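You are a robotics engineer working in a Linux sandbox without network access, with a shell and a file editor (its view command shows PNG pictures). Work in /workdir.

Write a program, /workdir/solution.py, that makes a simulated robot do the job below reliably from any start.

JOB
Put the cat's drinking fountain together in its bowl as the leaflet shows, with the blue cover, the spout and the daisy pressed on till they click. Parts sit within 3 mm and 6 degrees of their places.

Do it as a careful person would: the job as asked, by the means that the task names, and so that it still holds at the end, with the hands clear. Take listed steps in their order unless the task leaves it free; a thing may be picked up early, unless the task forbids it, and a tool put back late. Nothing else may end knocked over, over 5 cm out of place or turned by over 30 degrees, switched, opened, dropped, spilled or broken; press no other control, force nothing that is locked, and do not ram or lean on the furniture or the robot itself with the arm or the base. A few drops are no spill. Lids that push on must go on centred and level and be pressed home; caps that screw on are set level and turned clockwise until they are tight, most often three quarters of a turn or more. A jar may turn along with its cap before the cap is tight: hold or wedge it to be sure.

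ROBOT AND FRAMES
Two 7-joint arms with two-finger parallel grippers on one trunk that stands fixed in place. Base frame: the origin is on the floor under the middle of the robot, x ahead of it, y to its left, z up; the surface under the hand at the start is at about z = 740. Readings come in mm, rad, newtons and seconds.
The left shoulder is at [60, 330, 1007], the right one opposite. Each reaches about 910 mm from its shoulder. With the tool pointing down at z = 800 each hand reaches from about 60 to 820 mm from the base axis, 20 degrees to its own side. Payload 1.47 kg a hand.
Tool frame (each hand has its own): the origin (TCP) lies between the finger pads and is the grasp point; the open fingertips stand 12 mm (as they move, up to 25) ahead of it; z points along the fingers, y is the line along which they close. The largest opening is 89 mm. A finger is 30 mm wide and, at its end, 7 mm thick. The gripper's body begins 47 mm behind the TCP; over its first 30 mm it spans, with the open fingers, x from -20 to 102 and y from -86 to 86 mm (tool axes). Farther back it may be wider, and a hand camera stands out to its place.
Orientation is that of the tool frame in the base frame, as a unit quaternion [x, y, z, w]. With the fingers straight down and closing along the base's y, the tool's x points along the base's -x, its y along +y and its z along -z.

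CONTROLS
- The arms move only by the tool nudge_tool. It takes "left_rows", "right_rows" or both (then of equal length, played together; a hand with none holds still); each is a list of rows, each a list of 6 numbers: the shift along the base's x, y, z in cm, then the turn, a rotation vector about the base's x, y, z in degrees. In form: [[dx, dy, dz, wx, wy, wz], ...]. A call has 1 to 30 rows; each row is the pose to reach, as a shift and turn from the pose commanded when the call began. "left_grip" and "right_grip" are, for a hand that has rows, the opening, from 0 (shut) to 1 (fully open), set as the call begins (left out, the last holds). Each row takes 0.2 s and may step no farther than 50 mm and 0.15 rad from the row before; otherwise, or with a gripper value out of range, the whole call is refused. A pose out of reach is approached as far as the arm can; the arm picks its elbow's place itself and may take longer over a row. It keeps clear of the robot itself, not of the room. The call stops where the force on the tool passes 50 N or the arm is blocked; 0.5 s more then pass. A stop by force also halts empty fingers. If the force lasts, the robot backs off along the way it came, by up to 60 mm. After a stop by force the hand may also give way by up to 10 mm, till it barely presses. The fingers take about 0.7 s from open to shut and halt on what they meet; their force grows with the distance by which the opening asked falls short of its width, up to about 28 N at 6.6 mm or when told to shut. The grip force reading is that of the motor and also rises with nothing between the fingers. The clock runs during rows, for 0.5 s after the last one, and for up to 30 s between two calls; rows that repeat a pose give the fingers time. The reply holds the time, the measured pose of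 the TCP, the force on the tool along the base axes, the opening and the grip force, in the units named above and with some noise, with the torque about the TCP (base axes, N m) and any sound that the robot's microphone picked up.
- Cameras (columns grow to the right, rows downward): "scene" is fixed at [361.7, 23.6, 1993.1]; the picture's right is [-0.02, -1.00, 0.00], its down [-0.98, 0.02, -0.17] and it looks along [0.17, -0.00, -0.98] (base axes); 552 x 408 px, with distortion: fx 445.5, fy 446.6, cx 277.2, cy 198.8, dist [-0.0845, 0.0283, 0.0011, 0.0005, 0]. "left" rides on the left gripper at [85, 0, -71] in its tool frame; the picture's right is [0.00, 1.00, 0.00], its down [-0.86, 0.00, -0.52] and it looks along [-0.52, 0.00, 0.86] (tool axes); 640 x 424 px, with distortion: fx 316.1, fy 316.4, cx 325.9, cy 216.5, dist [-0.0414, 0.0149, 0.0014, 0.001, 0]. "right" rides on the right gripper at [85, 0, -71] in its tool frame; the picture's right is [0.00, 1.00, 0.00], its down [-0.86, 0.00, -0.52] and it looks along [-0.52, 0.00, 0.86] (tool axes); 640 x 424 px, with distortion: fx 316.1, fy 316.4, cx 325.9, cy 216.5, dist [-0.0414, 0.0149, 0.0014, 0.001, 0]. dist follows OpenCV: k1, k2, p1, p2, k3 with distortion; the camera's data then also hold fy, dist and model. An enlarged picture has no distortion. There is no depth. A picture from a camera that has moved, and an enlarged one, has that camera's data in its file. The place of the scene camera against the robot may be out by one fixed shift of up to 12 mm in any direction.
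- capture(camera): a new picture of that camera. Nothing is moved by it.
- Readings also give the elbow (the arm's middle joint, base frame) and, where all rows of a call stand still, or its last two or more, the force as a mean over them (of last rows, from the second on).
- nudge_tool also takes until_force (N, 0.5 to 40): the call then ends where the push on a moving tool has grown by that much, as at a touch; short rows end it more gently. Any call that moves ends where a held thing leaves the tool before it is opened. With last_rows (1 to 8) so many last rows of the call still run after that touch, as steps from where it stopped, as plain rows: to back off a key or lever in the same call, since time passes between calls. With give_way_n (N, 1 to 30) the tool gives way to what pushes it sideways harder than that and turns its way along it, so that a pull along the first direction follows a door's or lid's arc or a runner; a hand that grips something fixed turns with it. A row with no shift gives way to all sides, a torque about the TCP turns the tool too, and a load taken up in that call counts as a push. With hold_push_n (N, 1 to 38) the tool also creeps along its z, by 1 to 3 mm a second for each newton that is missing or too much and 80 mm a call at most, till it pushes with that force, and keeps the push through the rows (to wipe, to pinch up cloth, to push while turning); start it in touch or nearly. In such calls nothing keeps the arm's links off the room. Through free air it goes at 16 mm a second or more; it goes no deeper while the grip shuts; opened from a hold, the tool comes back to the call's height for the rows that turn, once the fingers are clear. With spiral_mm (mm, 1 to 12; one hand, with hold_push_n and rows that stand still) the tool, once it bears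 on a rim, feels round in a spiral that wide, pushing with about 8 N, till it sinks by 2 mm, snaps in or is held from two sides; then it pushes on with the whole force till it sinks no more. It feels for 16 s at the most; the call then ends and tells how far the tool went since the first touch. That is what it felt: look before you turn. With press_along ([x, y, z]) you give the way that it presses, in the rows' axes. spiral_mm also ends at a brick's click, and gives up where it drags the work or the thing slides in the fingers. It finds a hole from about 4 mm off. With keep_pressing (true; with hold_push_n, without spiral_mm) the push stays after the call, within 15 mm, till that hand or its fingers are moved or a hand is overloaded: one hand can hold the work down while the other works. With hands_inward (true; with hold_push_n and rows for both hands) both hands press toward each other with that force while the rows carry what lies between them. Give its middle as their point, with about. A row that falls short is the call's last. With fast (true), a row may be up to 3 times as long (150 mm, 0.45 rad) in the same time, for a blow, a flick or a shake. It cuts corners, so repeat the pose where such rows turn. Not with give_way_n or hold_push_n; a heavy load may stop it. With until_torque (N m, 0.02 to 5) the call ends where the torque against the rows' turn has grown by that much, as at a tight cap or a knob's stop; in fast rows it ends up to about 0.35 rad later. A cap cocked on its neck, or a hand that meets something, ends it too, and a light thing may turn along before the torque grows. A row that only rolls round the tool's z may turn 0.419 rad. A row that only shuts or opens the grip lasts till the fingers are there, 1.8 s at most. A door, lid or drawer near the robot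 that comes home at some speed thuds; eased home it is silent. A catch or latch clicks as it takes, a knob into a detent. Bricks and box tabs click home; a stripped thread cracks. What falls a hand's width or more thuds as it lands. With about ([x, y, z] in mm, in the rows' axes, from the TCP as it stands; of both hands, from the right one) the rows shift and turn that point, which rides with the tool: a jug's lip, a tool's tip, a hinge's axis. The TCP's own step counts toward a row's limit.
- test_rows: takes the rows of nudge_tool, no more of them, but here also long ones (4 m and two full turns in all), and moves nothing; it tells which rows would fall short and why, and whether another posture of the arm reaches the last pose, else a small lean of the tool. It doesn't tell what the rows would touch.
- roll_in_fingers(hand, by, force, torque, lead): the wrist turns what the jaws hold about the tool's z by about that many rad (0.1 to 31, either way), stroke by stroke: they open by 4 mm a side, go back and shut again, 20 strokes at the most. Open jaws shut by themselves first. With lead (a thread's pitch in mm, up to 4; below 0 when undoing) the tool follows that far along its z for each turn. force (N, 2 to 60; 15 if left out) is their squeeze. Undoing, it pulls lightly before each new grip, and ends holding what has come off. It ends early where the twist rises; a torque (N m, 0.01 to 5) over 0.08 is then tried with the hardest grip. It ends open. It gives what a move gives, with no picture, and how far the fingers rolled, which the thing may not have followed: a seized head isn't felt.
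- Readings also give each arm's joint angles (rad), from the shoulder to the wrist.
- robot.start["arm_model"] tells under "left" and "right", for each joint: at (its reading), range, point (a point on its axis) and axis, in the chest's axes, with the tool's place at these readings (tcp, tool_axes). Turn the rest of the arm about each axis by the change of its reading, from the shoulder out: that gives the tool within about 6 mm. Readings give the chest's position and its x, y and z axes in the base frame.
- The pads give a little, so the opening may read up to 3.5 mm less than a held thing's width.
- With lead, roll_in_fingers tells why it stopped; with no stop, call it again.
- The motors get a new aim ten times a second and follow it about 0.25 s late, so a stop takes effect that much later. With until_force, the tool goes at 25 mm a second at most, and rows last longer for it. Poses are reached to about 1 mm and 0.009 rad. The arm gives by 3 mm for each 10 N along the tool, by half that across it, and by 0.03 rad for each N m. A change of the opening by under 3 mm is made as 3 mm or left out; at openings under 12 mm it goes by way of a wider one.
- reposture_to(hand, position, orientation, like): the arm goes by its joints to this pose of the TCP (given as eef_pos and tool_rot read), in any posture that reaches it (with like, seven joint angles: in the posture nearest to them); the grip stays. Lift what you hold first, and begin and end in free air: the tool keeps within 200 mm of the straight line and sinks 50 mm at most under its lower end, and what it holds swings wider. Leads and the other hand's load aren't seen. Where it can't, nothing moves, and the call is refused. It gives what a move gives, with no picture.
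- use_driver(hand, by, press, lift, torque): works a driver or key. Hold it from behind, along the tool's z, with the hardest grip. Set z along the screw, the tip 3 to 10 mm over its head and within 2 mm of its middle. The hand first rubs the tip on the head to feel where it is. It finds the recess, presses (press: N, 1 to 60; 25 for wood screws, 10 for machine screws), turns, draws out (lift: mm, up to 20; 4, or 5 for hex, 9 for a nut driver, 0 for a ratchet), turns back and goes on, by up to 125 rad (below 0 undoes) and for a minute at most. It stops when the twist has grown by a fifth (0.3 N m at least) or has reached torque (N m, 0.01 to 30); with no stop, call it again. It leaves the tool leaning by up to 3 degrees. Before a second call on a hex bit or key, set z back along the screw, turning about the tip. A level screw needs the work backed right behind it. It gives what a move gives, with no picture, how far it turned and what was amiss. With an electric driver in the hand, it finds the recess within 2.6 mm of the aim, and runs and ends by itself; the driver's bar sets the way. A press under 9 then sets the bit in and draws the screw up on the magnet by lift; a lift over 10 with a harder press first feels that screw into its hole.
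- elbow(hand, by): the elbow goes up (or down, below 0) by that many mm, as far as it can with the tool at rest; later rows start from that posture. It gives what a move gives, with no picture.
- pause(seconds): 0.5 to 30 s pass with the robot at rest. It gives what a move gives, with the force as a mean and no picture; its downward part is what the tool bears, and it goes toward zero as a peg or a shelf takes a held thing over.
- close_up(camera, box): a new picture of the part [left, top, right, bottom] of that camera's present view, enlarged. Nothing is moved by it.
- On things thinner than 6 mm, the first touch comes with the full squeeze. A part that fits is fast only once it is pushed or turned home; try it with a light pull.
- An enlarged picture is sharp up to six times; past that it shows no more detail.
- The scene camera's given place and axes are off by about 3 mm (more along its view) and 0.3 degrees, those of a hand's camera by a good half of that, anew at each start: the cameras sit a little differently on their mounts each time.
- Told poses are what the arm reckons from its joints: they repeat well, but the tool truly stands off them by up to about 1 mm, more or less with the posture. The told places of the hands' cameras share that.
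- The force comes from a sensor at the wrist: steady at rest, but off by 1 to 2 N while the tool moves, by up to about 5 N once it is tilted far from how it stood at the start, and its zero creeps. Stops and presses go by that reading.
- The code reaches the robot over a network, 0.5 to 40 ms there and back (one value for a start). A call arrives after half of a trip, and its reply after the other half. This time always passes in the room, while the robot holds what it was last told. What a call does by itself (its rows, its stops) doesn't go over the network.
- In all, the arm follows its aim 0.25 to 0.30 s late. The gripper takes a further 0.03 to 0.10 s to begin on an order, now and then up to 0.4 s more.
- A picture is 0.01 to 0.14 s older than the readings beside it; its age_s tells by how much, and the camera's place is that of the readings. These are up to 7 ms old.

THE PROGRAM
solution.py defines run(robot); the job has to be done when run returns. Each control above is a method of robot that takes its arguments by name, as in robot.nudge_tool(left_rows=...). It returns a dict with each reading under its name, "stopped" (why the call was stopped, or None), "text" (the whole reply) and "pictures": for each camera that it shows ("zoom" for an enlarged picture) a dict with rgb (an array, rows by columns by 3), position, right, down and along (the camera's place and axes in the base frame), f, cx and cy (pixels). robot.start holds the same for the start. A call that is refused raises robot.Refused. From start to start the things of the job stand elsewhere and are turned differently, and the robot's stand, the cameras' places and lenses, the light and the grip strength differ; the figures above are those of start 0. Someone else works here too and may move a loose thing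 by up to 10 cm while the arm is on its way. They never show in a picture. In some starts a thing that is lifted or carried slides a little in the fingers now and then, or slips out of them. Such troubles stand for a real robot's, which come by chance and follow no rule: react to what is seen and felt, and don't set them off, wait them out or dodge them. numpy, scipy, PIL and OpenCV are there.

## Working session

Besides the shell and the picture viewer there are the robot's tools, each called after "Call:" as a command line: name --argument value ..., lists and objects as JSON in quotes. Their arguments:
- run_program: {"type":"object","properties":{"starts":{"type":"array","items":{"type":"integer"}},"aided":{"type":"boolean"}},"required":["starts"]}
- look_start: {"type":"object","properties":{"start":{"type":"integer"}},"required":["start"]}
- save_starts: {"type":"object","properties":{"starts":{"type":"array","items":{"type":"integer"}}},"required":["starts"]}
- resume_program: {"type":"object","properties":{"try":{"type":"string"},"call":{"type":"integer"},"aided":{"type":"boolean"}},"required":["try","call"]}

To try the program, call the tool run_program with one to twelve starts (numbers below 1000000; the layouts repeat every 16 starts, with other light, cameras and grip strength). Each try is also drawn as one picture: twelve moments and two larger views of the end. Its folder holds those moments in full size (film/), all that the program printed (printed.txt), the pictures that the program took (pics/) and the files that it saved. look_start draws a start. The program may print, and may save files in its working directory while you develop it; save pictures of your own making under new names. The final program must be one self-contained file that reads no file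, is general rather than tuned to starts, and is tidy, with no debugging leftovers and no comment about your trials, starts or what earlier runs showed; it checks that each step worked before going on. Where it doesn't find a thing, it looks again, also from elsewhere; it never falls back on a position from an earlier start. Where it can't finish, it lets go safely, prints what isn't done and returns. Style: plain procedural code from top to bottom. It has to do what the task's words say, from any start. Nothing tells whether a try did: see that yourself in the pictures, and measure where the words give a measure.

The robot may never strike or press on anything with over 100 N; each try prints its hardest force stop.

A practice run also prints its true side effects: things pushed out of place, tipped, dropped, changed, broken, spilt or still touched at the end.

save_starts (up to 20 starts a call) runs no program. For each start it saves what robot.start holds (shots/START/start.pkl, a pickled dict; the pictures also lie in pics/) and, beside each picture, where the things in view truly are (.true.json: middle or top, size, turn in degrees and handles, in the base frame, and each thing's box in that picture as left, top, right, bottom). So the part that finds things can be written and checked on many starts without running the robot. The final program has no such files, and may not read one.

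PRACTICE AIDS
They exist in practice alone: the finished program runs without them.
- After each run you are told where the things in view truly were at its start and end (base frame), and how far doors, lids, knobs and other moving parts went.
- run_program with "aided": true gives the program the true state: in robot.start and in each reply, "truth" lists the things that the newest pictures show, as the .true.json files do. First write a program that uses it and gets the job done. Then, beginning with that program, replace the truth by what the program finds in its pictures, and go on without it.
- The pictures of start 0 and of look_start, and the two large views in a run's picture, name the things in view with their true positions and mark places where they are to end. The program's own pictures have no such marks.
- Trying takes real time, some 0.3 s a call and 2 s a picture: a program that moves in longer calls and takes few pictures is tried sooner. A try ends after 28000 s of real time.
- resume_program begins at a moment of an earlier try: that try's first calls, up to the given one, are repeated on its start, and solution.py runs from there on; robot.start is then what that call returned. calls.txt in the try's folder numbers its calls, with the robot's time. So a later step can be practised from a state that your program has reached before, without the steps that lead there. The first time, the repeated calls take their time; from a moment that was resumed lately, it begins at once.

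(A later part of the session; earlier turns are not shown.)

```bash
    """A move to the part's seat or, where one move can't do that, to a better place."""
    near = apply(job.poses[name], MODELS[name]["middle"])
    plan = plan_move(job, name, seats(job, name))
    if plan:
        plan.final = True
        return plan
    plan = plan_move(job, name, free_places(job, name, near, [UPRIGHT]))
    if not plan:
        raise RuntimeError(f"the {name} can't be taken where it lies")
    plan.final = False
    return plan


def see_again(job, name, reach, span):
    pose = measure(job, name, reach, span)
    if pose is None:
        del job.poses[name]
        raise RuntimeError(f"the {name} is no longer where it was")
    job.poses[name] = pose


def squeezed(model, in_hand, factor):
    """The model of a soft part as it is between the fingers."""
    way, edges = in_hand[1, :3], model["edges"].copy()
    for columns in (slice(0, 3), slice(3, 6)):
        edges[:, columns] += (factor - 1) * np.outer(edges[:, columns] @ way, way)
    return dict(model, edges=edges)


def take(job, name):
    """Go to a part, measure it, and grip it. Returns the plan that this was done by."""
    model = MODELS[name]
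    for reach, span in ((14, 180), (4, 4)):
        plan = plan_for(job, name)
        hold = inverse(job.poses[name]) @ plan.tool
        use(job, plan.hand)
        travel(job, backed(plan.tool, 30), plan.grip["open"])
        if reach < 10:
            approach(job, backed(plan.tool, 30))
        see_again(job, name, reach, span)
    tool = job.poses[name] @ hold
    settle(job, backed(tool, 30))
    glide(job, tool, 2, until_force=4)
    if length((tool_pose(job) - tool)[:3, 3]) > 2.5:
        glide(job, backed(tool, 30))
        raise RuntimeError(f"the fingers met something beside the {name}")
    set_gap(job, plan.grip["ask"])
    gap, width = read(job, "finger_gap"), plan.grip["width"]
    if not max(1, width - 6) < gap < width + 3:
        set_gap(job, plan.grip["open"])
        glide(job, backed(tool, 30))
        raise RuntimeError(f"the fingers missed the {name}")
    in_hand = inverse(tool_pose(job)) @ job.poses[name]
    in_hand[1, 3] = inverse(hold)[1, 3]
    job.held = SimpleNamespace(
        name=name, pose=in_hand, grip=plan.grip,
        model=squeezed(model, in_hand, min(1, gap / width)) if model.get("soft") else model)
    return plan


def measure_held(job):
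    """See how the part sits in the fingers; it may have slid or swung."""
    held = job.held
    if read(job, "finger_gap") < max(1, held.grip["width"] - 7):
        lose(job)
    picture = look(job, held.model, tool_pose(job) @ held.pose, 5)
    tool, others = picture["tool"], in_the_way(job, picture, held.name)
    expected, axes = tool @ held.pose, picture["tool"][:3, :3]
    pivot = apply(inverse(held.pose), (tip(held.grip["width"]) - held.grip["depth"]) * Z)
    sag = 3 if held.model is DISH else 0.6
    pose, share = fit(picture, held.model, expected, [0.8, 0.3, 0.3, sag, 2, 0.8], others,
                      axes=axes, pivot=pivot)
    swung = [turned(expected, angle * axes[:, 1], apply(expected, pivot))
             for angle in sorted(range(-24, 25, 2), key=abs)]
    rough = search_edges(picture, held.model, swung, grid(axes[:, 0], axes[:, 2], 9, 1), 1, others)
    slid, better = fit(picture, held.model, rough, [3, 0.3, 3, sag, 8, 0.8], others, expected,
                       axes, pivot)
    if better > share + 0.08:
        pose, share = slid, better
    if share < 0.35:
        raise RuntimeError(f"the {held.name} doesn't sit in the fingers as it should")
    held.pose = inverse(tool) @ pose


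# ---------------------------------------------------------------- putting it down

def choose_goal(job, goals):
    held = job.held
    return best_putting(job, job.hand, held.name, inverse(held.pose), held.grip["open"], goals)[1]


def carrying(job, goal, height=0):
    """The tool's pose that has the held part this high over the goal."""
    return shifted(goal, height * Z) @ inverse(job.held.pose)


def lower(job, goal, below):
    """Lower the held part gently till it touches; returns how high over the goal it is."""
    glide(job, carrying(job, goal, -below), 1, until_force=3)
    return (tool_pose(job) @ job.held.pose - goal)[2, 3]


def let_go(job):
    held, job.held = job.held, None
    job.poses[held.name] = tool_pose(job) @ held.pose
    set_gap(job, held.grip["open"])
    glide(job, backed(tool_pose(job), 30), 6)


def set_down(job, goal):
    """Stand the held part on the table."""
    name = job.held.name
    travel(job, carrying(job, goal))
    approach(job, carrying(job, goal, 12))
    lower(job, goal, 6)
    let_go(job)
    job.poses[name] = goal


def line_up(job, goal):
    """Measure the held part and what it goes on, and return the goal moved to suit."""
    measure_held(job)
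    base = job.held.model["on"][0]
    before, seen = job.poses[base], measure(job, base, 4)
    if seen is None:
        return goal
    move_stack(job, base, seen)
    return seen @ inverse(before) @ goal


def put_in(job, goal):
    """Carry the held part to its seat, ease it in and let go."""
    model, name = job.held.model, job.held.name
    travel(job, carrying(job, goal, model["entry"] + 45))
    goal = line_up(job, goal)
    for height in [model["entry"] + 8] + [model["entry"] - 7] * (model["entry"] > 30):
        approach(job, carrying(job, goal, model["entry"] + 8))
        approach(job, carrying(job, goal, height))
        goal = line_up(job, goal)
    settle(job, carrying(job, goal, height))
    allowed = 1.4 + model.get("drop", 0) + 1.2 * ("press" in model)
    for aside in ([0, 0], [1.2, 0], [-1.2, 0], [0, 1.2], [0, -1.2], [2.4, 0], [-2.4, 0]):
        aim = shifted(goal, tool_pose(job)[:3, :2] @ aside * [1, 1, 0])
        settle(job, carrying(job, aim, height))
        height = lower(job, aim, 2)
        if height < allowed:
            let_go(job)
            job.poses[name] = goal
            return
        height += 3
        glide(job, shifted(tool_pose(job), 3 * Z))
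    raise RuntimeError(f"the {name} doesn't go into its place")


def press(job, name, tool):
    """Press a part home with the fingertips; tells whether it clicked.

    The arm gives way outward as it pushes, so each step also draws it in and undoes
    the drift and the side force of the last one.
    """
    approach(job, shifted(tool, 6 * Z))
    free, heard = read(job, "force"), len(job.heard)
    glide(job, shifted(tool, -3 * Z), 0.7, until_force=2)
    inward, sent = unit((shoulder(job.hand) - tool[:3, 3]) * [1, 1, 0]), np.zeros(6)
    for _ in range(30):
        now, force = tool_pose(job), read(job, "force") - free
        if len(job.heard) > heard or force[2] > 42:
            break
        down = 2.5 if force[2] < 36 else 1.5
        aside = ((tool - now)[:3, 3] + 0.25 * force) * [1, 1, 0]
        row = np.r_[np.clip(aside, -2, 2) + down * (0.45 * inward - Z), turn_between(now, tool) / 2]
        sent += row
        if not send(job, [row / 2, row, row, row]):
            break
    send(job, [(np.r_[3 * Z, 0, 0, 0] - sent) * k / 8 for k in range(1, 9)])
    glide(job, shifted(tool_pose(job), 25 * Z))
    return job.heard[-1:] != ["pop"] and len(job.heard) > heard


def check_seat(job, name):
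    """Look whether the part sits in its place, and click it home if it is one that clicks."""
    model, goal = MODELS[name], job.poses[name]
    level, gap = model.get("press", (model["height"], 70))
    big = model["radius"] > 50
    top = apply(goal, model["middle"] * [1, 1, 0] + level * Z)
    tool = hover(job, top, 100 if big else 55, max(gap, 50))
    seen = measure(job, name, 5, 6, tilt=2)
    if seen is None:
        del job.poses[name]
        raise RuntimeError(f"the {name} isn't in its place")
    job.poses[name] = seen
    base = model["on"][-1]
    under = measure(job, base, 3)
    if under is not None:
        goal = under @ inverse(job.poses[base]) @ goal
        move_stack(job, base, under)
    off = apply(seen, model["middle"]) - apply(goal, model["middle"])
    if length(off[:2]) > 2.6 or abs(off[2]) > 3 or length(turn_between(goal, seen)) > 5:
        raise RuntimeError(f"the {name} sits askew")
    job.poses[name] = frame(goal[:3, 3] + off * [1, 1, 0], bearing(seen[:, 0]) * Z)
    if "press" in model:
        set_gap(job, gap)
        tool[:3, 3] = apply(job.poses[name], (level + tip(gap)) * Z)
        if not press(job, name, tool):
            raise RuntimeError(f"the {name} doesn't click")
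    job.placed.append(name)


def fit_part(job, name):
    """One go at a part: to its seat, or to a place from which it can get there."""
    if name not in job.poses:
        survey(job)
    if name not in job.poses:
        raise RuntimeError(f"the {name} can't be found")
    plan = take(job, name)
    travel(job, tool_pose(job))
    measure_held(job)
    goal = choose_goal(job, seats(job, name)) if plan.final else None
    if goal is None:
        put_aside(job)
    else:
        put_in(job, goal)
        check_seat(job, name)


def put_aside(job):
    near = apply(tool_pose(job) @ job.held.pose, job.held.model["middle"])
    goal = choose_goal(job, free_places(job, job.held.name, near, [UPRIGHT]))
    if goal is None:
        raise RuntimeError(f"there is no place for the {job.held.name}")
    set_down(job, goal)


# ---------------------------------------------------------------- the job

def get_ready(robot):
    """Bring both arms into a known posture and measure their cameras."""
    job = SimpleNamespace(robot=robot, reading=robot.start, lenses=robot.start["pictures"],
                          heard=[], poses={}, placed=[], room=[], hand=None, held=None,
                          scene_shift=np.zeros(3), mounts={}, told_mounts={})
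    for hand in SIDE:
        job.told_mounts[hand] = inverse(tool_pose(job, hand)) @ camera_pose(job.lenses[hand])
    for hand, side in SIDE.items():
        job.hand = hand
        reposture(job, upright_tool([430, 300 * side, 1010], -60 * side),
                  [0.3, -0.5, -0.4, 2.4, -0.2, 1.25, -1.0])
        calibrate(job, hand)
        park(job)
    return job


def run(robot):
    job = get_ready(robot)
    survey(job)
    find_bowl(job)
    for name in list(MODELS)[1:]:
        for _ in range(5):
            try:
                fit_part(job, name)
            except RuntimeError as trouble:
                print(f"Trying again: {trouble}.")
                if job.held:
                    put_aside(job)
            if name in job.placed:
                break
        else:
            print("Not done:", ", ".join(n for n in MODELS if n not in job.placed))
            break
    park(job)
E
cat > dev/tail.py <<'E'


# ---- development hooks
import time as _time, pickle as _pickle, os as _os, traceback as _tb
np.set_printoptions(precision=1,suppress=True,linewidth=200)
_LOG=open('log.txt','w'); _S=dict(n=0,job=None,truth=[],t0=_time.time())
_os.makedirs('ov',exist_ok=True)
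_NAMES={'bowl':'fountain bowl','dish':'drinking dish','tray':'filter tray','first filter':'carbon filter','second filter':'carbon filter','daisy':'plastic daisy','foam ring':'foam ring','motor':'cordless pump motor','cover':'rotor cover','spout':'riser spout','rotor':'pump rotor'}
def _log(*a):
    j=_S['job']; _LOG.write(('%5.0f '%j.reading['t'] if j else '')+' '.join(str(x) for x in a)+'\n'); _LOG.flush()
_print=print
def print(*a): _log('PRINT',*a); _print(*a)
def _wrap(name,after=None,before=None):
    f=globals()[name]
    def g(*a,**k):
        if a and isinstance(a[0],SimpleNamespace): _S['job']=a[0]
        if before: before(*a,**k)
        t=_time.time(); r=f(*a,**k); _S['dt']=_time.time()-t
        if after: after(r,*a,**k)
        return r
    globals()[name]=g
def _pose(P): return f'{P[:3,3]} yaw {bearing(P[:,0]):.1f} lean {lean(P):.1f}' if P is not None else 'None'
def _tool(j,T,h=None): return f'{T[:3,3]} beta {wrist(h or j.hand,T):.0f} tilt {length(tilt_of(T)):.0f} far {stretch(h or j.hand,T):.0f}'
def _true(name,P):
    ts=[t for t in _S['truth'] if t['name']==_NAMES[name]]
    if not ts or P is None: return ''
    m=apply(P,MODELS[name]['middle']); t=min(ts,key=lambda t:length(m-t['centre']))
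    return f"| true d {m[:2]-t['centre'][:2]} z {t['foot_top_z'][0]} yaw {t['yaw']} tilt {t['tilt']}"
def _note(j,r):
    ex=[l for l in r['text'].split('\n') if l and not l.startswith(('t:','left_','right_','chest','left joints','right joints','truth'))]
    if ex or r['stopped'] or _S.get('v'): _log('   reply',r[j.hand+'_eef_pos'],'F',r[j.hand+'_force'],'gap',r[j.hand+'_finger_gap'],str(r['stopped'])[:60],str(ex)[:150])
_wrap('note',before=_note)
_fit=fit
def fit(picture,model,pose,doubt,others=(),*a,**k):
    P,q=_fit(picture,model,pose,doubt,others,*a,**k)
    if 'tool' in picture:
        _S['n']+=1; im=np.uint8(255*(np.clip(picture['rgb'][:,:,::-1],0,255)/255.)**0.7).copy(); pts,_=outline(picture,model,P,others)
        for u in project(picture,pts): cv2.circle(im,(int(u[0]*16),int(u[1]*16)),14,(0,0,255),-1,cv2.LINE_AA,4)
        cv2.putText(im,f"{_S['n']} {q:.2f}",(4,30),0,1,(0,255,0),2); cv2.imwrite(f"ov/{_S['n']:03d}.jpg",im); _S['fit']=_S.get('fit','')+f"#{_S['n']} q {q:.2f} n {len(pts)} "
    return P,q
def _fits(): return _S.pop('fit','')
def enlarged(job,camera,pose,points,_f=enlarged):
    rb=job.robot
    def close_up(**k):
        r=rb.close_up(**k); _S['truth']=r.get('truth') or []; return r
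    job.robot=SimpleNamespace(close_up=close_up)
    try: return _f(job,camera,pose,points)
    finally: job.robot=rb
_wrap('calibrate',lambda r,j,h:_log('calibrate',h,(j.mounts[h]-j.told_mounts[h])[:3,3],_fits()))
_wrap('survey',lambda r,j,*a:_log('survey %.0fs'%_S['dt'],{n:(P[:2,3].round().tolist(),round(lean(P))) for n,P in j.poses.items() if n not in j.placed},[P[:3,3] for m,P in j.room]))
_wrap('measure',lambda r,j,n,*a,**k:_log('  measure',n,_fits(),_pose(r),'moved',(r-j.poses[n])[:3,3] if r is not None else '',_true(n,r)))
_wrap('measure_held',lambda r,j:_log('  held',_fits(),'moved',(j.held.pose-_S['hp'])[:3,3],turn_between(_S['hp'],j.held.pose),'gap',read(j,'finger_gap'),_true(j.held.name,tool_pose(j)@j.held.pose)),lambda j:_S.update(hp=j.held.pose.copy()))
_wrap('plan_for',lambda r,j,n:_log(' plan %.1fs'%_S['dt'],n,r.hand,'final' if r.final else 'STAGE','grip',[g is r.grip for g in MODELS[n]['grips']].index(True),_tool(j,r.tool,r.hand),'->',_tool(j,r.goal@inverse(j.poses[n])@r.tool,r.hand)))
_wrap('take',lambda r,j,n:_log(' took',n,'gap',read(j,'finger_gap'),'in hand',j.held.pose[:3,3]))
_wrap('lower',lambda r,j,g,b:_log('  lowered to %.1f'%r,'off',(tool_pose(j)@j.held.pose-g)[:2,3],'F',read(j,'force')))
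_wrap('press',lambda r,j,*a:(_S.update(v=0),_log(' pressed',r)),lambda j,n,T:(_S.update(v=1),_log(' press',n,_tool(j,T))))
_wrap('fit_part',None,lambda j,n:_log('PART',n,'real %.0f'%(_time.time()-_S['t0'])))
_wrap('park',lambda r,j:_log('  parked',j.reading['left_joint angles'],j.reading['right_joint angles']) if _S.get('v') else None)
_run=run
def run(robot):
    try: _run(robot)
    except Exception:
        _log(_tb.format_exc()); raise
    finally:
        j=_S['job']; _log('END',j.placed,j.heard,_fits())
        T=robot.capture(camera='scene').get('truth') or []
        for t in T: _log('  true',t['name'],t['centre'],t['yaw'],t['tilt'],t['foot_top_z'])
E
cat > dev/build.sh <<'E'
cd /workdir; cat src/[a-z]_*.py > solution.py; [ "$1" = final ] || cat dev/tail.py >> solution.py; python3 -m py_compile solution.py && wc -l solution.py
E
cat > dev/t_plan.py <<'E'
__name__='x'
exec(open('/workdir/dev/t_spot.py').read())
def fake(f):
    d=pickle.load(open(f,'rb')); T=d['truth']+[t for t in d['start']['truth'] if 'bowl' in t['name']]
    job=SimpleNamespace(reading=dict(d['start']),poses={},placed=['bowl'],room=[],hand=None,held=None,mounts=dict(left=NOM,right=NOM))
    for n in MODELS:
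        ts=[t for t in T if t['name']==NAMES[n]]; job.poses[n]=true_pose(ts[-1 if n.startswith('sec') else 0])
    view=plan_view([as_picture(t,camera_pose(t)) for t in d['tiles']]); _,room=spot_things(view,{},[(MODELS[n],P) for n,P in job.poses.items()]); job.room=leaflet(room)
    return job
if len(sys.argv)>2:
  for f in sorted(glob.glob('runs/01[34]*/data.pkl'))[int(sys.argv[1])::int(sys.argv[2])]:
    job=fake(f); out=[]; t0=time.time()
    for n in list(MODELS)[1:]:
        s=n[:3]+':'
        for k in range(3):
            try: p=plan_for(job,n)
            except RuntimeError as e: s+='FAIL'; job.poses[n]=seats(job,n)[0][1]; break
            g=[g is p.grip for g in MODELS[n]['grips']].index(True)
            s+=f"{p.hand[0]}{length(tilt_of(p.tool)):.0f}"+(f'g{g}' if g else '')+('' if p.final else '>'); job.poses[n]=p.goal; job.hand=p.hand
            if p.final: break
        job.placed.append(n); out.append(s)
    print(f[13:-9],'%.0fs'%(time.time()-t0),job.room[0][1][:2,3],' '.join(out),flush=True)
E
sh dev/build.sh; timeout 550 python3 dev/t_plan.py 0 1
```

```text
1416 solution.py
t0 16s [912.   10.5] mot:l0 rot:l0 cov:r0 foa:r0 spo:r0 tra:l16 fir:l0 sec:r0 dis:FAIL dai:FAIL
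t1 18s [865. -83.] mot:l0 rot:l0 cov:r24 foa:l0 spo:r16 tra:l0 fir:r0 sec:r0 dis:FAIL dai:l0
t2 28s [ 860. -171.] mot:r0 rot:l24 cov:FAIL foa:r0 spo:r0 tra:l0g6>l0 fir:l0g1 sec:r0 dis:FAIL dai:r0
t3 18s [867. -72.] mot:l16 rot:r0 cov:r0 foa:r0 spo:r0 tra:l16 fir:l8 sec:r0 dis:FAIL dai:FAIL
t4 17s [901. 153.] mot:l0 rot:l0 cov:l0 foa:l0 spo:l0 tra:l0 fir:l0 sec:r8 dis:FAIL dai:l0
t5 18s [895.  132.5] mot:l0g1 rot:l8 cov:l0 foa:l0 spo:l0 tra:l16 fir:l0 sec:r8g1 dis:FAIL dai:l0g1
t6 20s [894. -86.] mot:l8 rot:r0 cov:l8 foa:FAIL spo:r0 tra:l8 fir:r0 sec:r0g1 dis:FAIL dai:r0
t7 17s [884.   65.5] mot:l0 rot:l0 cov:l0 foa:r0 spo:r16 tra:l0 fir:l0 sec:r0 dis:FAIL dai:FAIL
t10 22s [899. 139.] mot:l0 rot:l0 cov:l32 foa:l0 spo:l24 tra:l0 fir:l0g1 sec:l24 dis:FAIL dai:l0
t11 15s [908.   -6.5] mot:l0 rot:l0 cov:r0 foa:l0 spo:r0 tra:l0 fir:l0 sec:r0 dis:FAIL dai:FAIL
t12 17s [881.   89.5] mot:l24 rot:l0 cov:l16 foa:l0 spo:l8 tra:l0 fir:l0 sec:l0 dis:FAIL dai:l0
t13 21s [854.  -97.5] mot:r0 rot:l32 cov:r0 foa:r16 spo:r0 tra:l8 fir:r0 sec:r0g1 dis:FAIL dai:r0g1
t14 19s [879.   78.5] mot:l0 rot:l0 cov:l8 foa:l0 spo:r8 tra:l8 fir:l0 sec:r0 dis:FAIL dai:FAIL
t15 25s [867.   41.5] mot:l0 rot:r8 cov:l16 foa:FAIL spo:r0 tra:l0 fir:l0g1 sec:r0 dis:FAIL dai:r0
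t8 18s [935.  10.] mot:l8 rot:r0 cov:l8 foa:r0 spo:r8 tra:l8 fir:r0 sec:r8 dis:FAIL dai:FAIL
t9 19s [891.  -37.5] mot:l0 rot:l0 cov:l0 foa:r24 spo:r8 tra:l8 fir:l0 sec:r0 dis:FAIL dai:l0g1
```

```bash
cd /workdir; ls; wc -l src/*.py dev/*.py; cat src/a_geometry.py src/b_models.py
```

```text
__pycache__
dev
pics
runs
shots
solution.py
src
start0
   196 src/a_geometry.py
   158 src/b_models.py
   149 src/c_vision.py
   135 src/d_spot.py
   216 src/e_motion.py
   143 src/f_plan.py
   352 src/g_job.py
    83 dev/base.py
    29 dev/common.py
    33 dev/e1.py
    20 dev/e10.py
    26 dev/e11.py
    43 dev/e12.py
    25 dev/e2.py
    35 dev/e3.py
    33 dev/e4.py
    36 dev/e5.py
    38 dev/e6.py
    92 dev/e7.py
    41 dev/e8.py
    63 dev/e9.py
    18 dev/kin.py
    65 dev/lib.py
    16 dev/mont.py
    98 dev/parts.py
    29 dev/t_fing.py
    46 dev/t_joint.py
    34 dev/t_parts.py
    22 dev/t_plan.py
    23 dev/t_spot.py
    67 dev/tail.py
    34 dev/util.py
  2398 total
"""Put the cat's drinking fountain together in its bowl, as the leaflet shows.

The scene camera finds the parts. A hand camera then measures each part on the
table, in the fingers and in its place by fitting a model of it to the edges in
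the picture. Lengths are in mm and angles in degrees; a pose is a 4 x 4 matrix.
"""
import functools
import re
from types import SimpleNamespace

import cv2
import numpy as np
from scipy.spatial.transform import Rotation

X, Y, Z = np.eye(3)


# ---------------------------------------------------------------- poses

def frame(position=(0, 0, 0), turn=(0, 0, 0)):
    """The pose with this position and this rotation vector."""
    pose = np.eye(4)
    pose[:3, :3] = Rotation.from_rotvec(np.radians(turn)).as_matrix()
    pose[:3, 3] = position
    return pose


def inverse(pose):
    return np.linalg.inv(pose)


def apply(pose, points):
    return np.asarray(points, float) @ pose[:3, :3].T + pose[:3, 3]


def shifted(pose, shift):
    return frame(shift) @ pose


def turned(pose, turn, about=None):
    """The pose turned by a rotation vector about a point, by default its origin."""
    about = pose[:3, 3] if about is None else about
    return frame(about, turn) @ frame(-about) @ pose


def turn_between(first, second):
    return np.degrees(Rotation.from_matrix(second[:3, :3] @ first[:3, :3].T).as_rotvec())


def length(vectors):
    return np.linalg.norm(vectors, axis=-1)


def unit(vectors):
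    return vectors / np.maximum(length(vectors), 1e-9)[..., None]


def heading(angle):
    return np.array([np.cos(np.radians(angle)), np.sin(np.radians(angle)), 0.0])


def bearing(vector):
    return np.degrees(np.arctan2(vector[1], vector[0]))


def wrap(angle, period=360):
    return (angle + period / 2) % period - period / 2


def upright_turn(axis):
    """The least rotation vector that brings the vertical onto this axis."""
    across = np.cross(Z, axis)
    return unit(across) * np.degrees(np.arctan2(length(across), axis[2]))


def lean(pose):
    """How far the pose's z axis is from pointing up."""
    return np.degrees(np.arccos(np.clip(pose[2, 2], -1, 1)))


def grid(first, second, reach, step):
    """Shifts along two axes, up to reach either way."""
    count = int(round(reach / step))
    a, b = np.mgrid[-count:count + 1, -count:count + 1].reshape(2, -1) * float(step)
    return a[:, None] * first + b[:, None] * second


# ---------------------------------------------------------------- shapes
# A solid is a box cut to a ring round the z axis, [x0, x1, y0, y1, z0, z1, r0, r1],
# turned by a yaw and with a colour. An edge point is [place, direction, radius]:
# with a radius it is the middle of a rounded edge, which is seen by its outline.

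WOOD, DARK, LIGHT, BLUE, YELLOW = range(5)
FAR = 1e4


def tube(colour, r0, r1, z0, z1, x0=-FAR, y0=-FAR, yaw=0):
    return [max(x0, -r1), r1, max(y0, -r1), r1, z0, z1, r0, r1, yaw, colour]


def box(colour, x0, x1, y0, y1, z0, z1, yaw=0):
    return [x0, x1, y0, y1, z0, z1, 0, FAR, yaw, colour]


def edge(points, directions, radius):
    points, directions = np.broadcast_arrays(points, directions)
    return np.vstack([np.c_[points, directions, np.full(len(points), r)]
                      for r in {radius, -radius}])


def line(start, end, radius=0, step=1.0):
    start, end = np.array(start, float), np.array(end, float)
    count = max(2, int(length(end - start) / step))
    share = (np.arange(count)[:, None] + 0.5) / count
    return edge(start + share * (end - start), unit(end - start), radius)


def circle(r, z, radius=0, arc=(0, 360), x=0, stretch=1):
    count = max(4, int((arc[1] - arc[0]) * np.sqrt(r + radius) / 18))
    angle = np.radians(arc[0] + (arc[1] - arc[0]) * (np.arange(count) + 0.5) / count)
    cos, sin, zero = np.cos(angle), np.sin(angle), np.zeros(count)
    return edge(np.c_[x + stretch * r * cos, r * sin, zero + z],
                unit(np.c_[-stretch * sin, cos, zero]), radius)


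def wall(r, z0, z1):
    return line((0, 0, z0), (0, 0, z1), r)


def copies(edges, count, first=0):
    """The edges repeated evenly round the z axis."""
    edges = np.vstack(edges)
    turns = [frame(turn=Z * (first + 360 * k / count)) for k in range(count)]
    return np.vstack([np.c_[apply(t, edges[:, :3]), apply(t, edges[:, 3:6]), edges[:, 6]]
                      for t in turns])


def mirrored(edges):
    """The edges and their mirror image in the x-z plane."""
    edges = np.vstack(edges)
    return np.vstack([edges, edges * [1, -1, 1, 1, -1, 1, 1]])


def shape(solids, edges, **facts):
    """A model, with the middle, the radius and the height of its edges."""
    edges = np.vstack(edges)
    middle = (edges[:, :3].min(0) + edges[:, :3].max(0)) / 2
    return dict(solids=np.array(solids, float), edges=edges, middle=middle,
                radius=np.max(length(edges[:, :2] - middle[:2]) + edges[:, 6]),
                height=edges[:, 2].max(), **facts)


def in_solids(solids, points):
    """The coordinates of points in each solid's own frame, as solids by points."""
    cos, sin = np.cos(np.radians(solids[:, 8:9])), np.sin(np.radians(solids[:, 8:9]))
    x, y, z = points.T
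    return x * cos + y * sin, y * cos - x * sin, z + 0 * cos


def clearance(model, pose, points):
    """How far each point is from the model; below zero inside it."""
    solids = model["solids"]
    x, y, z = in_solids(solids, apply(inverse(pose), points))
    x0, x1, y0, y1, z0, z1, r0, r1 = solids[:, :8].T[:, :, None]
    r = np.hypot(x, y)
    hole = np.where(r0 > 0, r0 - r, -FAR)
    return np.max([x0 - x, x - x1, y0 - y, y - y1, z0 - z, z - z1, r - r1, hole], 0).min(0)


def first_hits(model, pose, eye, points, grow=0.0):
    """For each solid and point, the share of the way from the eye where the solid is met."""
    solids, back = model["solids"], inverse(pose)
    origin = in_solids(solids, apply(back, [eye]))
    way = [p - o + 1e-7 for p, o in zip(in_solids(solids, apply(back, points)), origin)]
    enter, leave = 0.0, np.inf
    for k in range(3):
        a = (solids[:, 2 * k, None] - grow - origin[k]) / way[k]
        b = (solids[:, 2 * k + 1, None] + grow - origin[k]) / way[k]
        enter, leave = np.maximum(enter, np.minimum(a, b)), np.minimum(leave, np.maximum(a, b))
    square = way[0] ** 2 + way[1] ** 2
    nearest = -(origin[0] * way[0] + origin[1] * way[1]) / square
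    miss = (origin[0] + nearest * way[0]) ** 2 + (origin[1] + nearest * way[1]) ** 2
    bore = np.where(solids[:, 6:7] > 0, np.maximum(solids[:, 6:7] - grow, 0), 0)
    outer = np.sqrt(np.maximum((solids[:, 7:8] + grow) ** 2 - miss, 0) / square)
    inner = np.sqrt(np.maximum(bore ** 2 - miss, 0) / square)
    enter, leave = np.maximum(enter, nearest - outer), np.minimum(leave, nearest + outer)
    enter = np.where(np.abs(enter - nearest) < inner, nearest + inner, enter)
    return np.where(enter < leave, enter, np.inf)


def unhidden(eye, points, things, grow):
    """Which points the eye sees past all things, each a model and its pose."""
    free = np.ones(len(points), bool)
    for model, pose in things:
        free &= first_hits(model, pose, eye, points, grow).min(0) >= 1
    return free


# ---------------------------------------------------------------- the gripper

DOWN = frame(turn=180 * Y)
FULLY_OPEN = 88.8


def tip(gap):
    """How far the fingertips stand ahead of the TCP at this opening."""
    return np.sqrt(55.2 ** 2 - (gap - 18.2) ** 2 / 4) - 29.9


def pair(x, y0, y1, z0, z1):
    return [box(DARK, -x, x, y0, y1, z0, z1), box(DARK, -x, x, -y1, -y0, z0, z1)]


def fingers(gap):
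    """Both fingers with their links, in the tool frame."""
    y, z = 0.506 * gap, tip(gap)
    solids = (pair(13, y, y + 7, z - 41, z) + pair(16, y, y + 7, z - 41, z - 2)
              + pair(8, y, y + 14, z - 41, z - 11) + pair(17, y, y + 26, z - 60, z - 36))
    return shape(solids, [mirrored([
        line((12.8, y + 2.5, z - 3.2), (12.8, y + 6.3, z - 3.2), 3.2, 0.3),
        line((16, y + 7.05, z - 3), (16, y + 7.05, z - 19), 0, 0.7),
        line((7.8, y + 14.15, z - 13), (7.8, y + 14.15, z - 23), 0, 0.7),
        line((7.8, y + 10, z - 11.1), (7.8, y + 13, z - 11.1), 0, 0.3),
        line((-11, y, z - 0.9), (11, y, z - 0.9)),
        line((-14.85, y, z - 5), (-14.85, y, z - 30)),
        line((14.85, y, z - 5), (14.85, y, z - 30))])])


@functools.cache
def hand_points(gap):
    """Points on the skin of the whole gripper, its camera included."""
    knuckle = 54 + 0.37 * gap
    solids = [*fingers(gap)["solids"], *pair(17, knuckle - 22, knuckle, -70, -36),
              box(DARK, -30, 30, -52, 52, -80, -47), box(DARK, -40, 40, -52, 52, -190, -80),
              box(DARK, -57, -32, -17, 17, -119, -83), box(DARK, 74, 106, -14, 14, -98, -66),
              box(DARK, 40, 86, -10, 10, -125, -92)]
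    points = []
    for solid in solids:
        ends = np.reshape(solid[:6], (3, 2))
        step = 7 if ends[2, 1] > -30 else 13
        axes = [np.linspace(low, high, int((high - low) / step) + 2) for low, high in ends]
        block = np.stack(np.meshgrid(*axes), -1).reshape(-1, 3)
        points.append(block[np.isclose(block[:, :, None], ends).any((1, 2))])
    return np.vstack(points)


# ---------------------------------------------------------------- the parts
# Each stands on the origin of its frame and looks the same again after a turn by its
# period. Seat is its height over the table when it is in place, and entry how far over
# the seat it first meets the other parts.

def grip(point, yaw, width, depth, ask=0, spare=8, roll=0, cost=0):
    """A hold on this point, that deep in the fingers, which close along y turned by yaw."""
    return dict(pose=frame(point, yaw * Z) @ frame(turn=roll * X) @ DOWN,
                width=width, depth=depth, ask=ask, open=round(width + 2 * spare), cost=cost)


BOWL = shape(
    [tube(BLUE, 87.2, 91.8, 60, 89), tube(BLUE, 76, 90, 0, 60), tube(BLUE, 0, 80, 0, 8),
     *[box(BLUE, 26.2, 28.9, -23.9, 23.9, 8, 15.4, yaw) for yaw in (0, 180)]],
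    [circle(89.5, 88.1, 2.4),
     copies([line((26.2, -21, 15.5), (26.2, 21, 15.5), 0, 2),
             line((28.9, -24, 15.5), (28.9, 24, 15.5), 0, 2),
             mirrored([line((12.2, 21.15, 15.5), (26, 21.15, 15.5)),
                       line((12.2, 23.9, 15.5), (29, 23.9, 15.5)),
                       line((12.2, 21.15, 15.5), (12.2, 23.9, 15.5))])], 2)],
    period=180)

MOTOR = shape(
    [box(DARK, -24.6, 24.6, -17.3, 17.3, 2, 28.5), box(DARK, -22.3, 22.3, -19.6, 19.6, 2, 28.5),
     box(DARK, -22.3, 22.3, -17.3, 17.3, 0, 29.8), tube(DARK, 15.65, 17.6, 29, 33)],
    [copies([*[line((-22, 17.2, z), (22, 17.2, z), 2.65, 2) for z in (3, 27.5)],
             *[line((22.25, -17, z), (22.25, 17, z), 2.65, 2) for z in (3, 27.5)],
             *[line((22.25, y, 3), (22.25, y, 27), 2.65, 2) for y in (-17.2, 17.2)]], 2),
     circle(17.6, 33), circle(15.65, 33), circle(15.65, 30.1), circle(6.2, 30.1)],
    period=180, seat=8, entry=8, on=["bowl"],
    grips=[grip((0, 0, 22), 90, 50, 9), grip((0, 0, 22), 0, 40, 9, cost=1)])

ROTOR = shape(
    [tube(DARK, 0, 5.45, 0, 16), tube(LIGHT, 0, 2.7, 16, 26),
     *[box(LIGHT, -10, 10, -1, 1, 16, 23.9, yaw) for yaw in (0, 60, 120)]],
    [wall(5.45, 1, 15), circle(5.45, 0.1),
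     copies([mirrored([line((3.5, 1, 23.9), (9.5, 1, 23.9), 0, 0.8),
                       line((10, 1, 17), (10, 1, 23.4), 0, 1.2)]),
             line((10, -0.5, 23.9), (10, 0.5, 23.9))], 6)],
    period=60, seat=22, entry=19, drop=4, on=["motor"],
    grips=[grip((0, 0, 21.5), 0, 18.3, 4.5)])

COVER = shape(
    [tube(BLUE, 0, 15, 0, 13.5), tube(BLUE, 0, 13.5, 0, 15), tube(BLUE, 0, 5, 15, 26),
     tube(BLUE, 0, 4, 15, 27)],
    [circle(15, 0), wall(15, 1, 13), circle(15, 13.5), circle(5.1, 15.1), wall(5, 16, 25),
     circle(5, 26), circle(4, 27), circle(2.95, 27)],
    period=0, seat=38, entry=10, on=["motor"], press=(15, 14),
    grips=[grip((0, 0, 10.5), 0, 29.6, 4.5)])

FOAM = shape(
    [tube(DARK, 18.6, 29, 2, 16), tube(DARK, 18.6, 27, 0, 17.9)],
    [circle(27.1, 2, 1.95), wall(29.05, 3, 15), circle(27.1, 16, 1.95), circle(18.6, 17.9),
     circle(18.6, 0)],
    period=0, seat=38, entry=15, on=["motor", "cover"], soft=True,
    grips=[grip((0, 0, 11), 0, 58, 6, ask=54)])

SPOUT = shape(
    [tube(LIGHT, 0, 9.55, 0, 5), tube(LIGHT, 0, 8.05, 0, 67.8), tube(LIGHT, 0, 6, 60, 76.8),
     tube(LIGHT, 0, 5, 60, 77.8)],
    [circle(9.55, 0), wall(9.55, 1, 5), line((0, 0, 10), (0, 0, 66), 8.05, 1.5), circle(8.05, 67.8),
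     wall(6, 69, 76), circle(5.05, 77.8), circle(3.9, 77.8)],
    period=0, seat=53, entry=12, on=["cover"], press=(78, 0),
    grips=[grip((0, 0, 56), 0, 16.1, 9)])

TRAY = shape(
    [tube(LIGHT, 83, 85.6, 0, 26), tube(LIGHT, 10, 83, 0, 3), tube(LIGHT, 10, 13, 0, 11.8),
     *[box(LIGHT, -1.5, 1.5, 12, 83, 0, 16.6, yaw) for yaw in (0, 180)]],
    [circle(85.7, 26), circle(83, 26), circle(85.4, 0), circle(13.05, 11.8), circle(10, 11.8),
     copies([line((x, 15, 16.6), (x, 80, 16.6)) for x in (-1.5, 1.5)], 2),
     copies([line((30, y, 3.2), (66, y, 3.2), 0, 12) for y in (-0.7, 0.7)], 24, 7.5)],
    period=180, seat=60, entry=71, on=["spout", "bowl"],
    grips=[grip((0, 33, 12), 90, 2.8, 6, spare=6)]
    + [grip(84.3 * heading(yaw) + 19 * Z, yaw + side, 2.6, 8, spare=6, cost=3)
       for yaw in range(-60, 61, 30) for side in (-90, 90)])

FILTER = shape(
    [tube(LIGHT, 15.6, 81.1, 0, 9.2, 3.2), box(BLUE, 25, 60, -2, 2, 9, 23.3),
     tube(DARK, 23, 74.4, 9, 10.7, 10, 8.9), tube(DARK, 23, 74.4, 9, 10.7, 8.9, 10, -90)],
    [mirrored([circle(81.15, 9.2, 0, (0, 86)), circle(81.15, 0, 0, (0, 86)),
               *[line((3.2, 18, z), (3.2, 78, z), 0, 3) for z in (0, 9.2)],
               circle(15.6, 9.2, 0, (0, 70)), circle(74.45, 10.7, 0, (10, 78)),
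               line((9.95, 24, 10.7), (9.95, 68, 10.7), 0, 2),
               line((24, 8.9, 10.7), (68, 8.9, 10.7), 0, 2),
               line((27, 2.05, 23.2), (58, 2.05, 23.2), 0, 2)])],
    period=360, seat=63, entry=23, on=["tray"],
    grips=[grip((42, 0, 18.5), yaw, 4.4, 6, spare=6, cost=yaw / 100) for yaw in (0, 180)])

DISH = shape(
    [tube(LIGHT, 9, 90, 0, 2.5), tube(LIGHT, 9, 11.9, 0, 5.7), tube(LIGHT, 90.5, 92, 2, 8),
     tube(LIGHT, 93.5, 95, 8, 13), tube(LIGHT, 94.7, 96.2, 13, 15.8)],
    [circle(96.2, 15.85), circle(88.3, 2.5), circle(11.9, 5.7), circle(9, 5.7)],
    period=0, seat=90, entry=41, on=["spout"],
    grips=[grip((92.8, 0, 10), 90 * side, 4, 6, spare=4.5, roll=22 * side) for side in (-1, 1)])

DAISY = shape(
    [tube(DARK, 0, 10, 0, 13), tube(LIGHT, 10, 16, 13, 17.3), tube(LIGHT, 16, 24, 17, 21.5),
     *[box(LIGHT, 20, 27.5, -6, 6, 20, 21.8, yaw) for yaw in range(30, 360, 60)],
     tube(YELLOW, 0, 9.6, 13, 22), tube(YELLOW, 0, 7.5, 13, 25.8)],
    [copies([circle(9.6, 22, 0, (-85, 85), 21.8, 0.77)], 6, 30), circle(10.1, 17.4),
     circle(3, 21, 6.8), circle(10, 0)],
    period=60, seat=121, entry=10, on=["spout"], press=(27.5, 0), soft=True,
    grips=[grip((0, 0, 25), yaw, 19.6, 2.7, ask=17, spare=5) for yaw in (0, 30)])

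MODELS = {"bowl": BOWL, "motor": MOTOR, "rotor": ROTOR, "cover": COVER, "foam ring": FOAM,
          "spout": SPOUT, "tray": TRAY, "first filter": FILTER, "second filter": FILTER,
          "dish": DISH, "daisy": DAISY}
TABLE = 740.0
```

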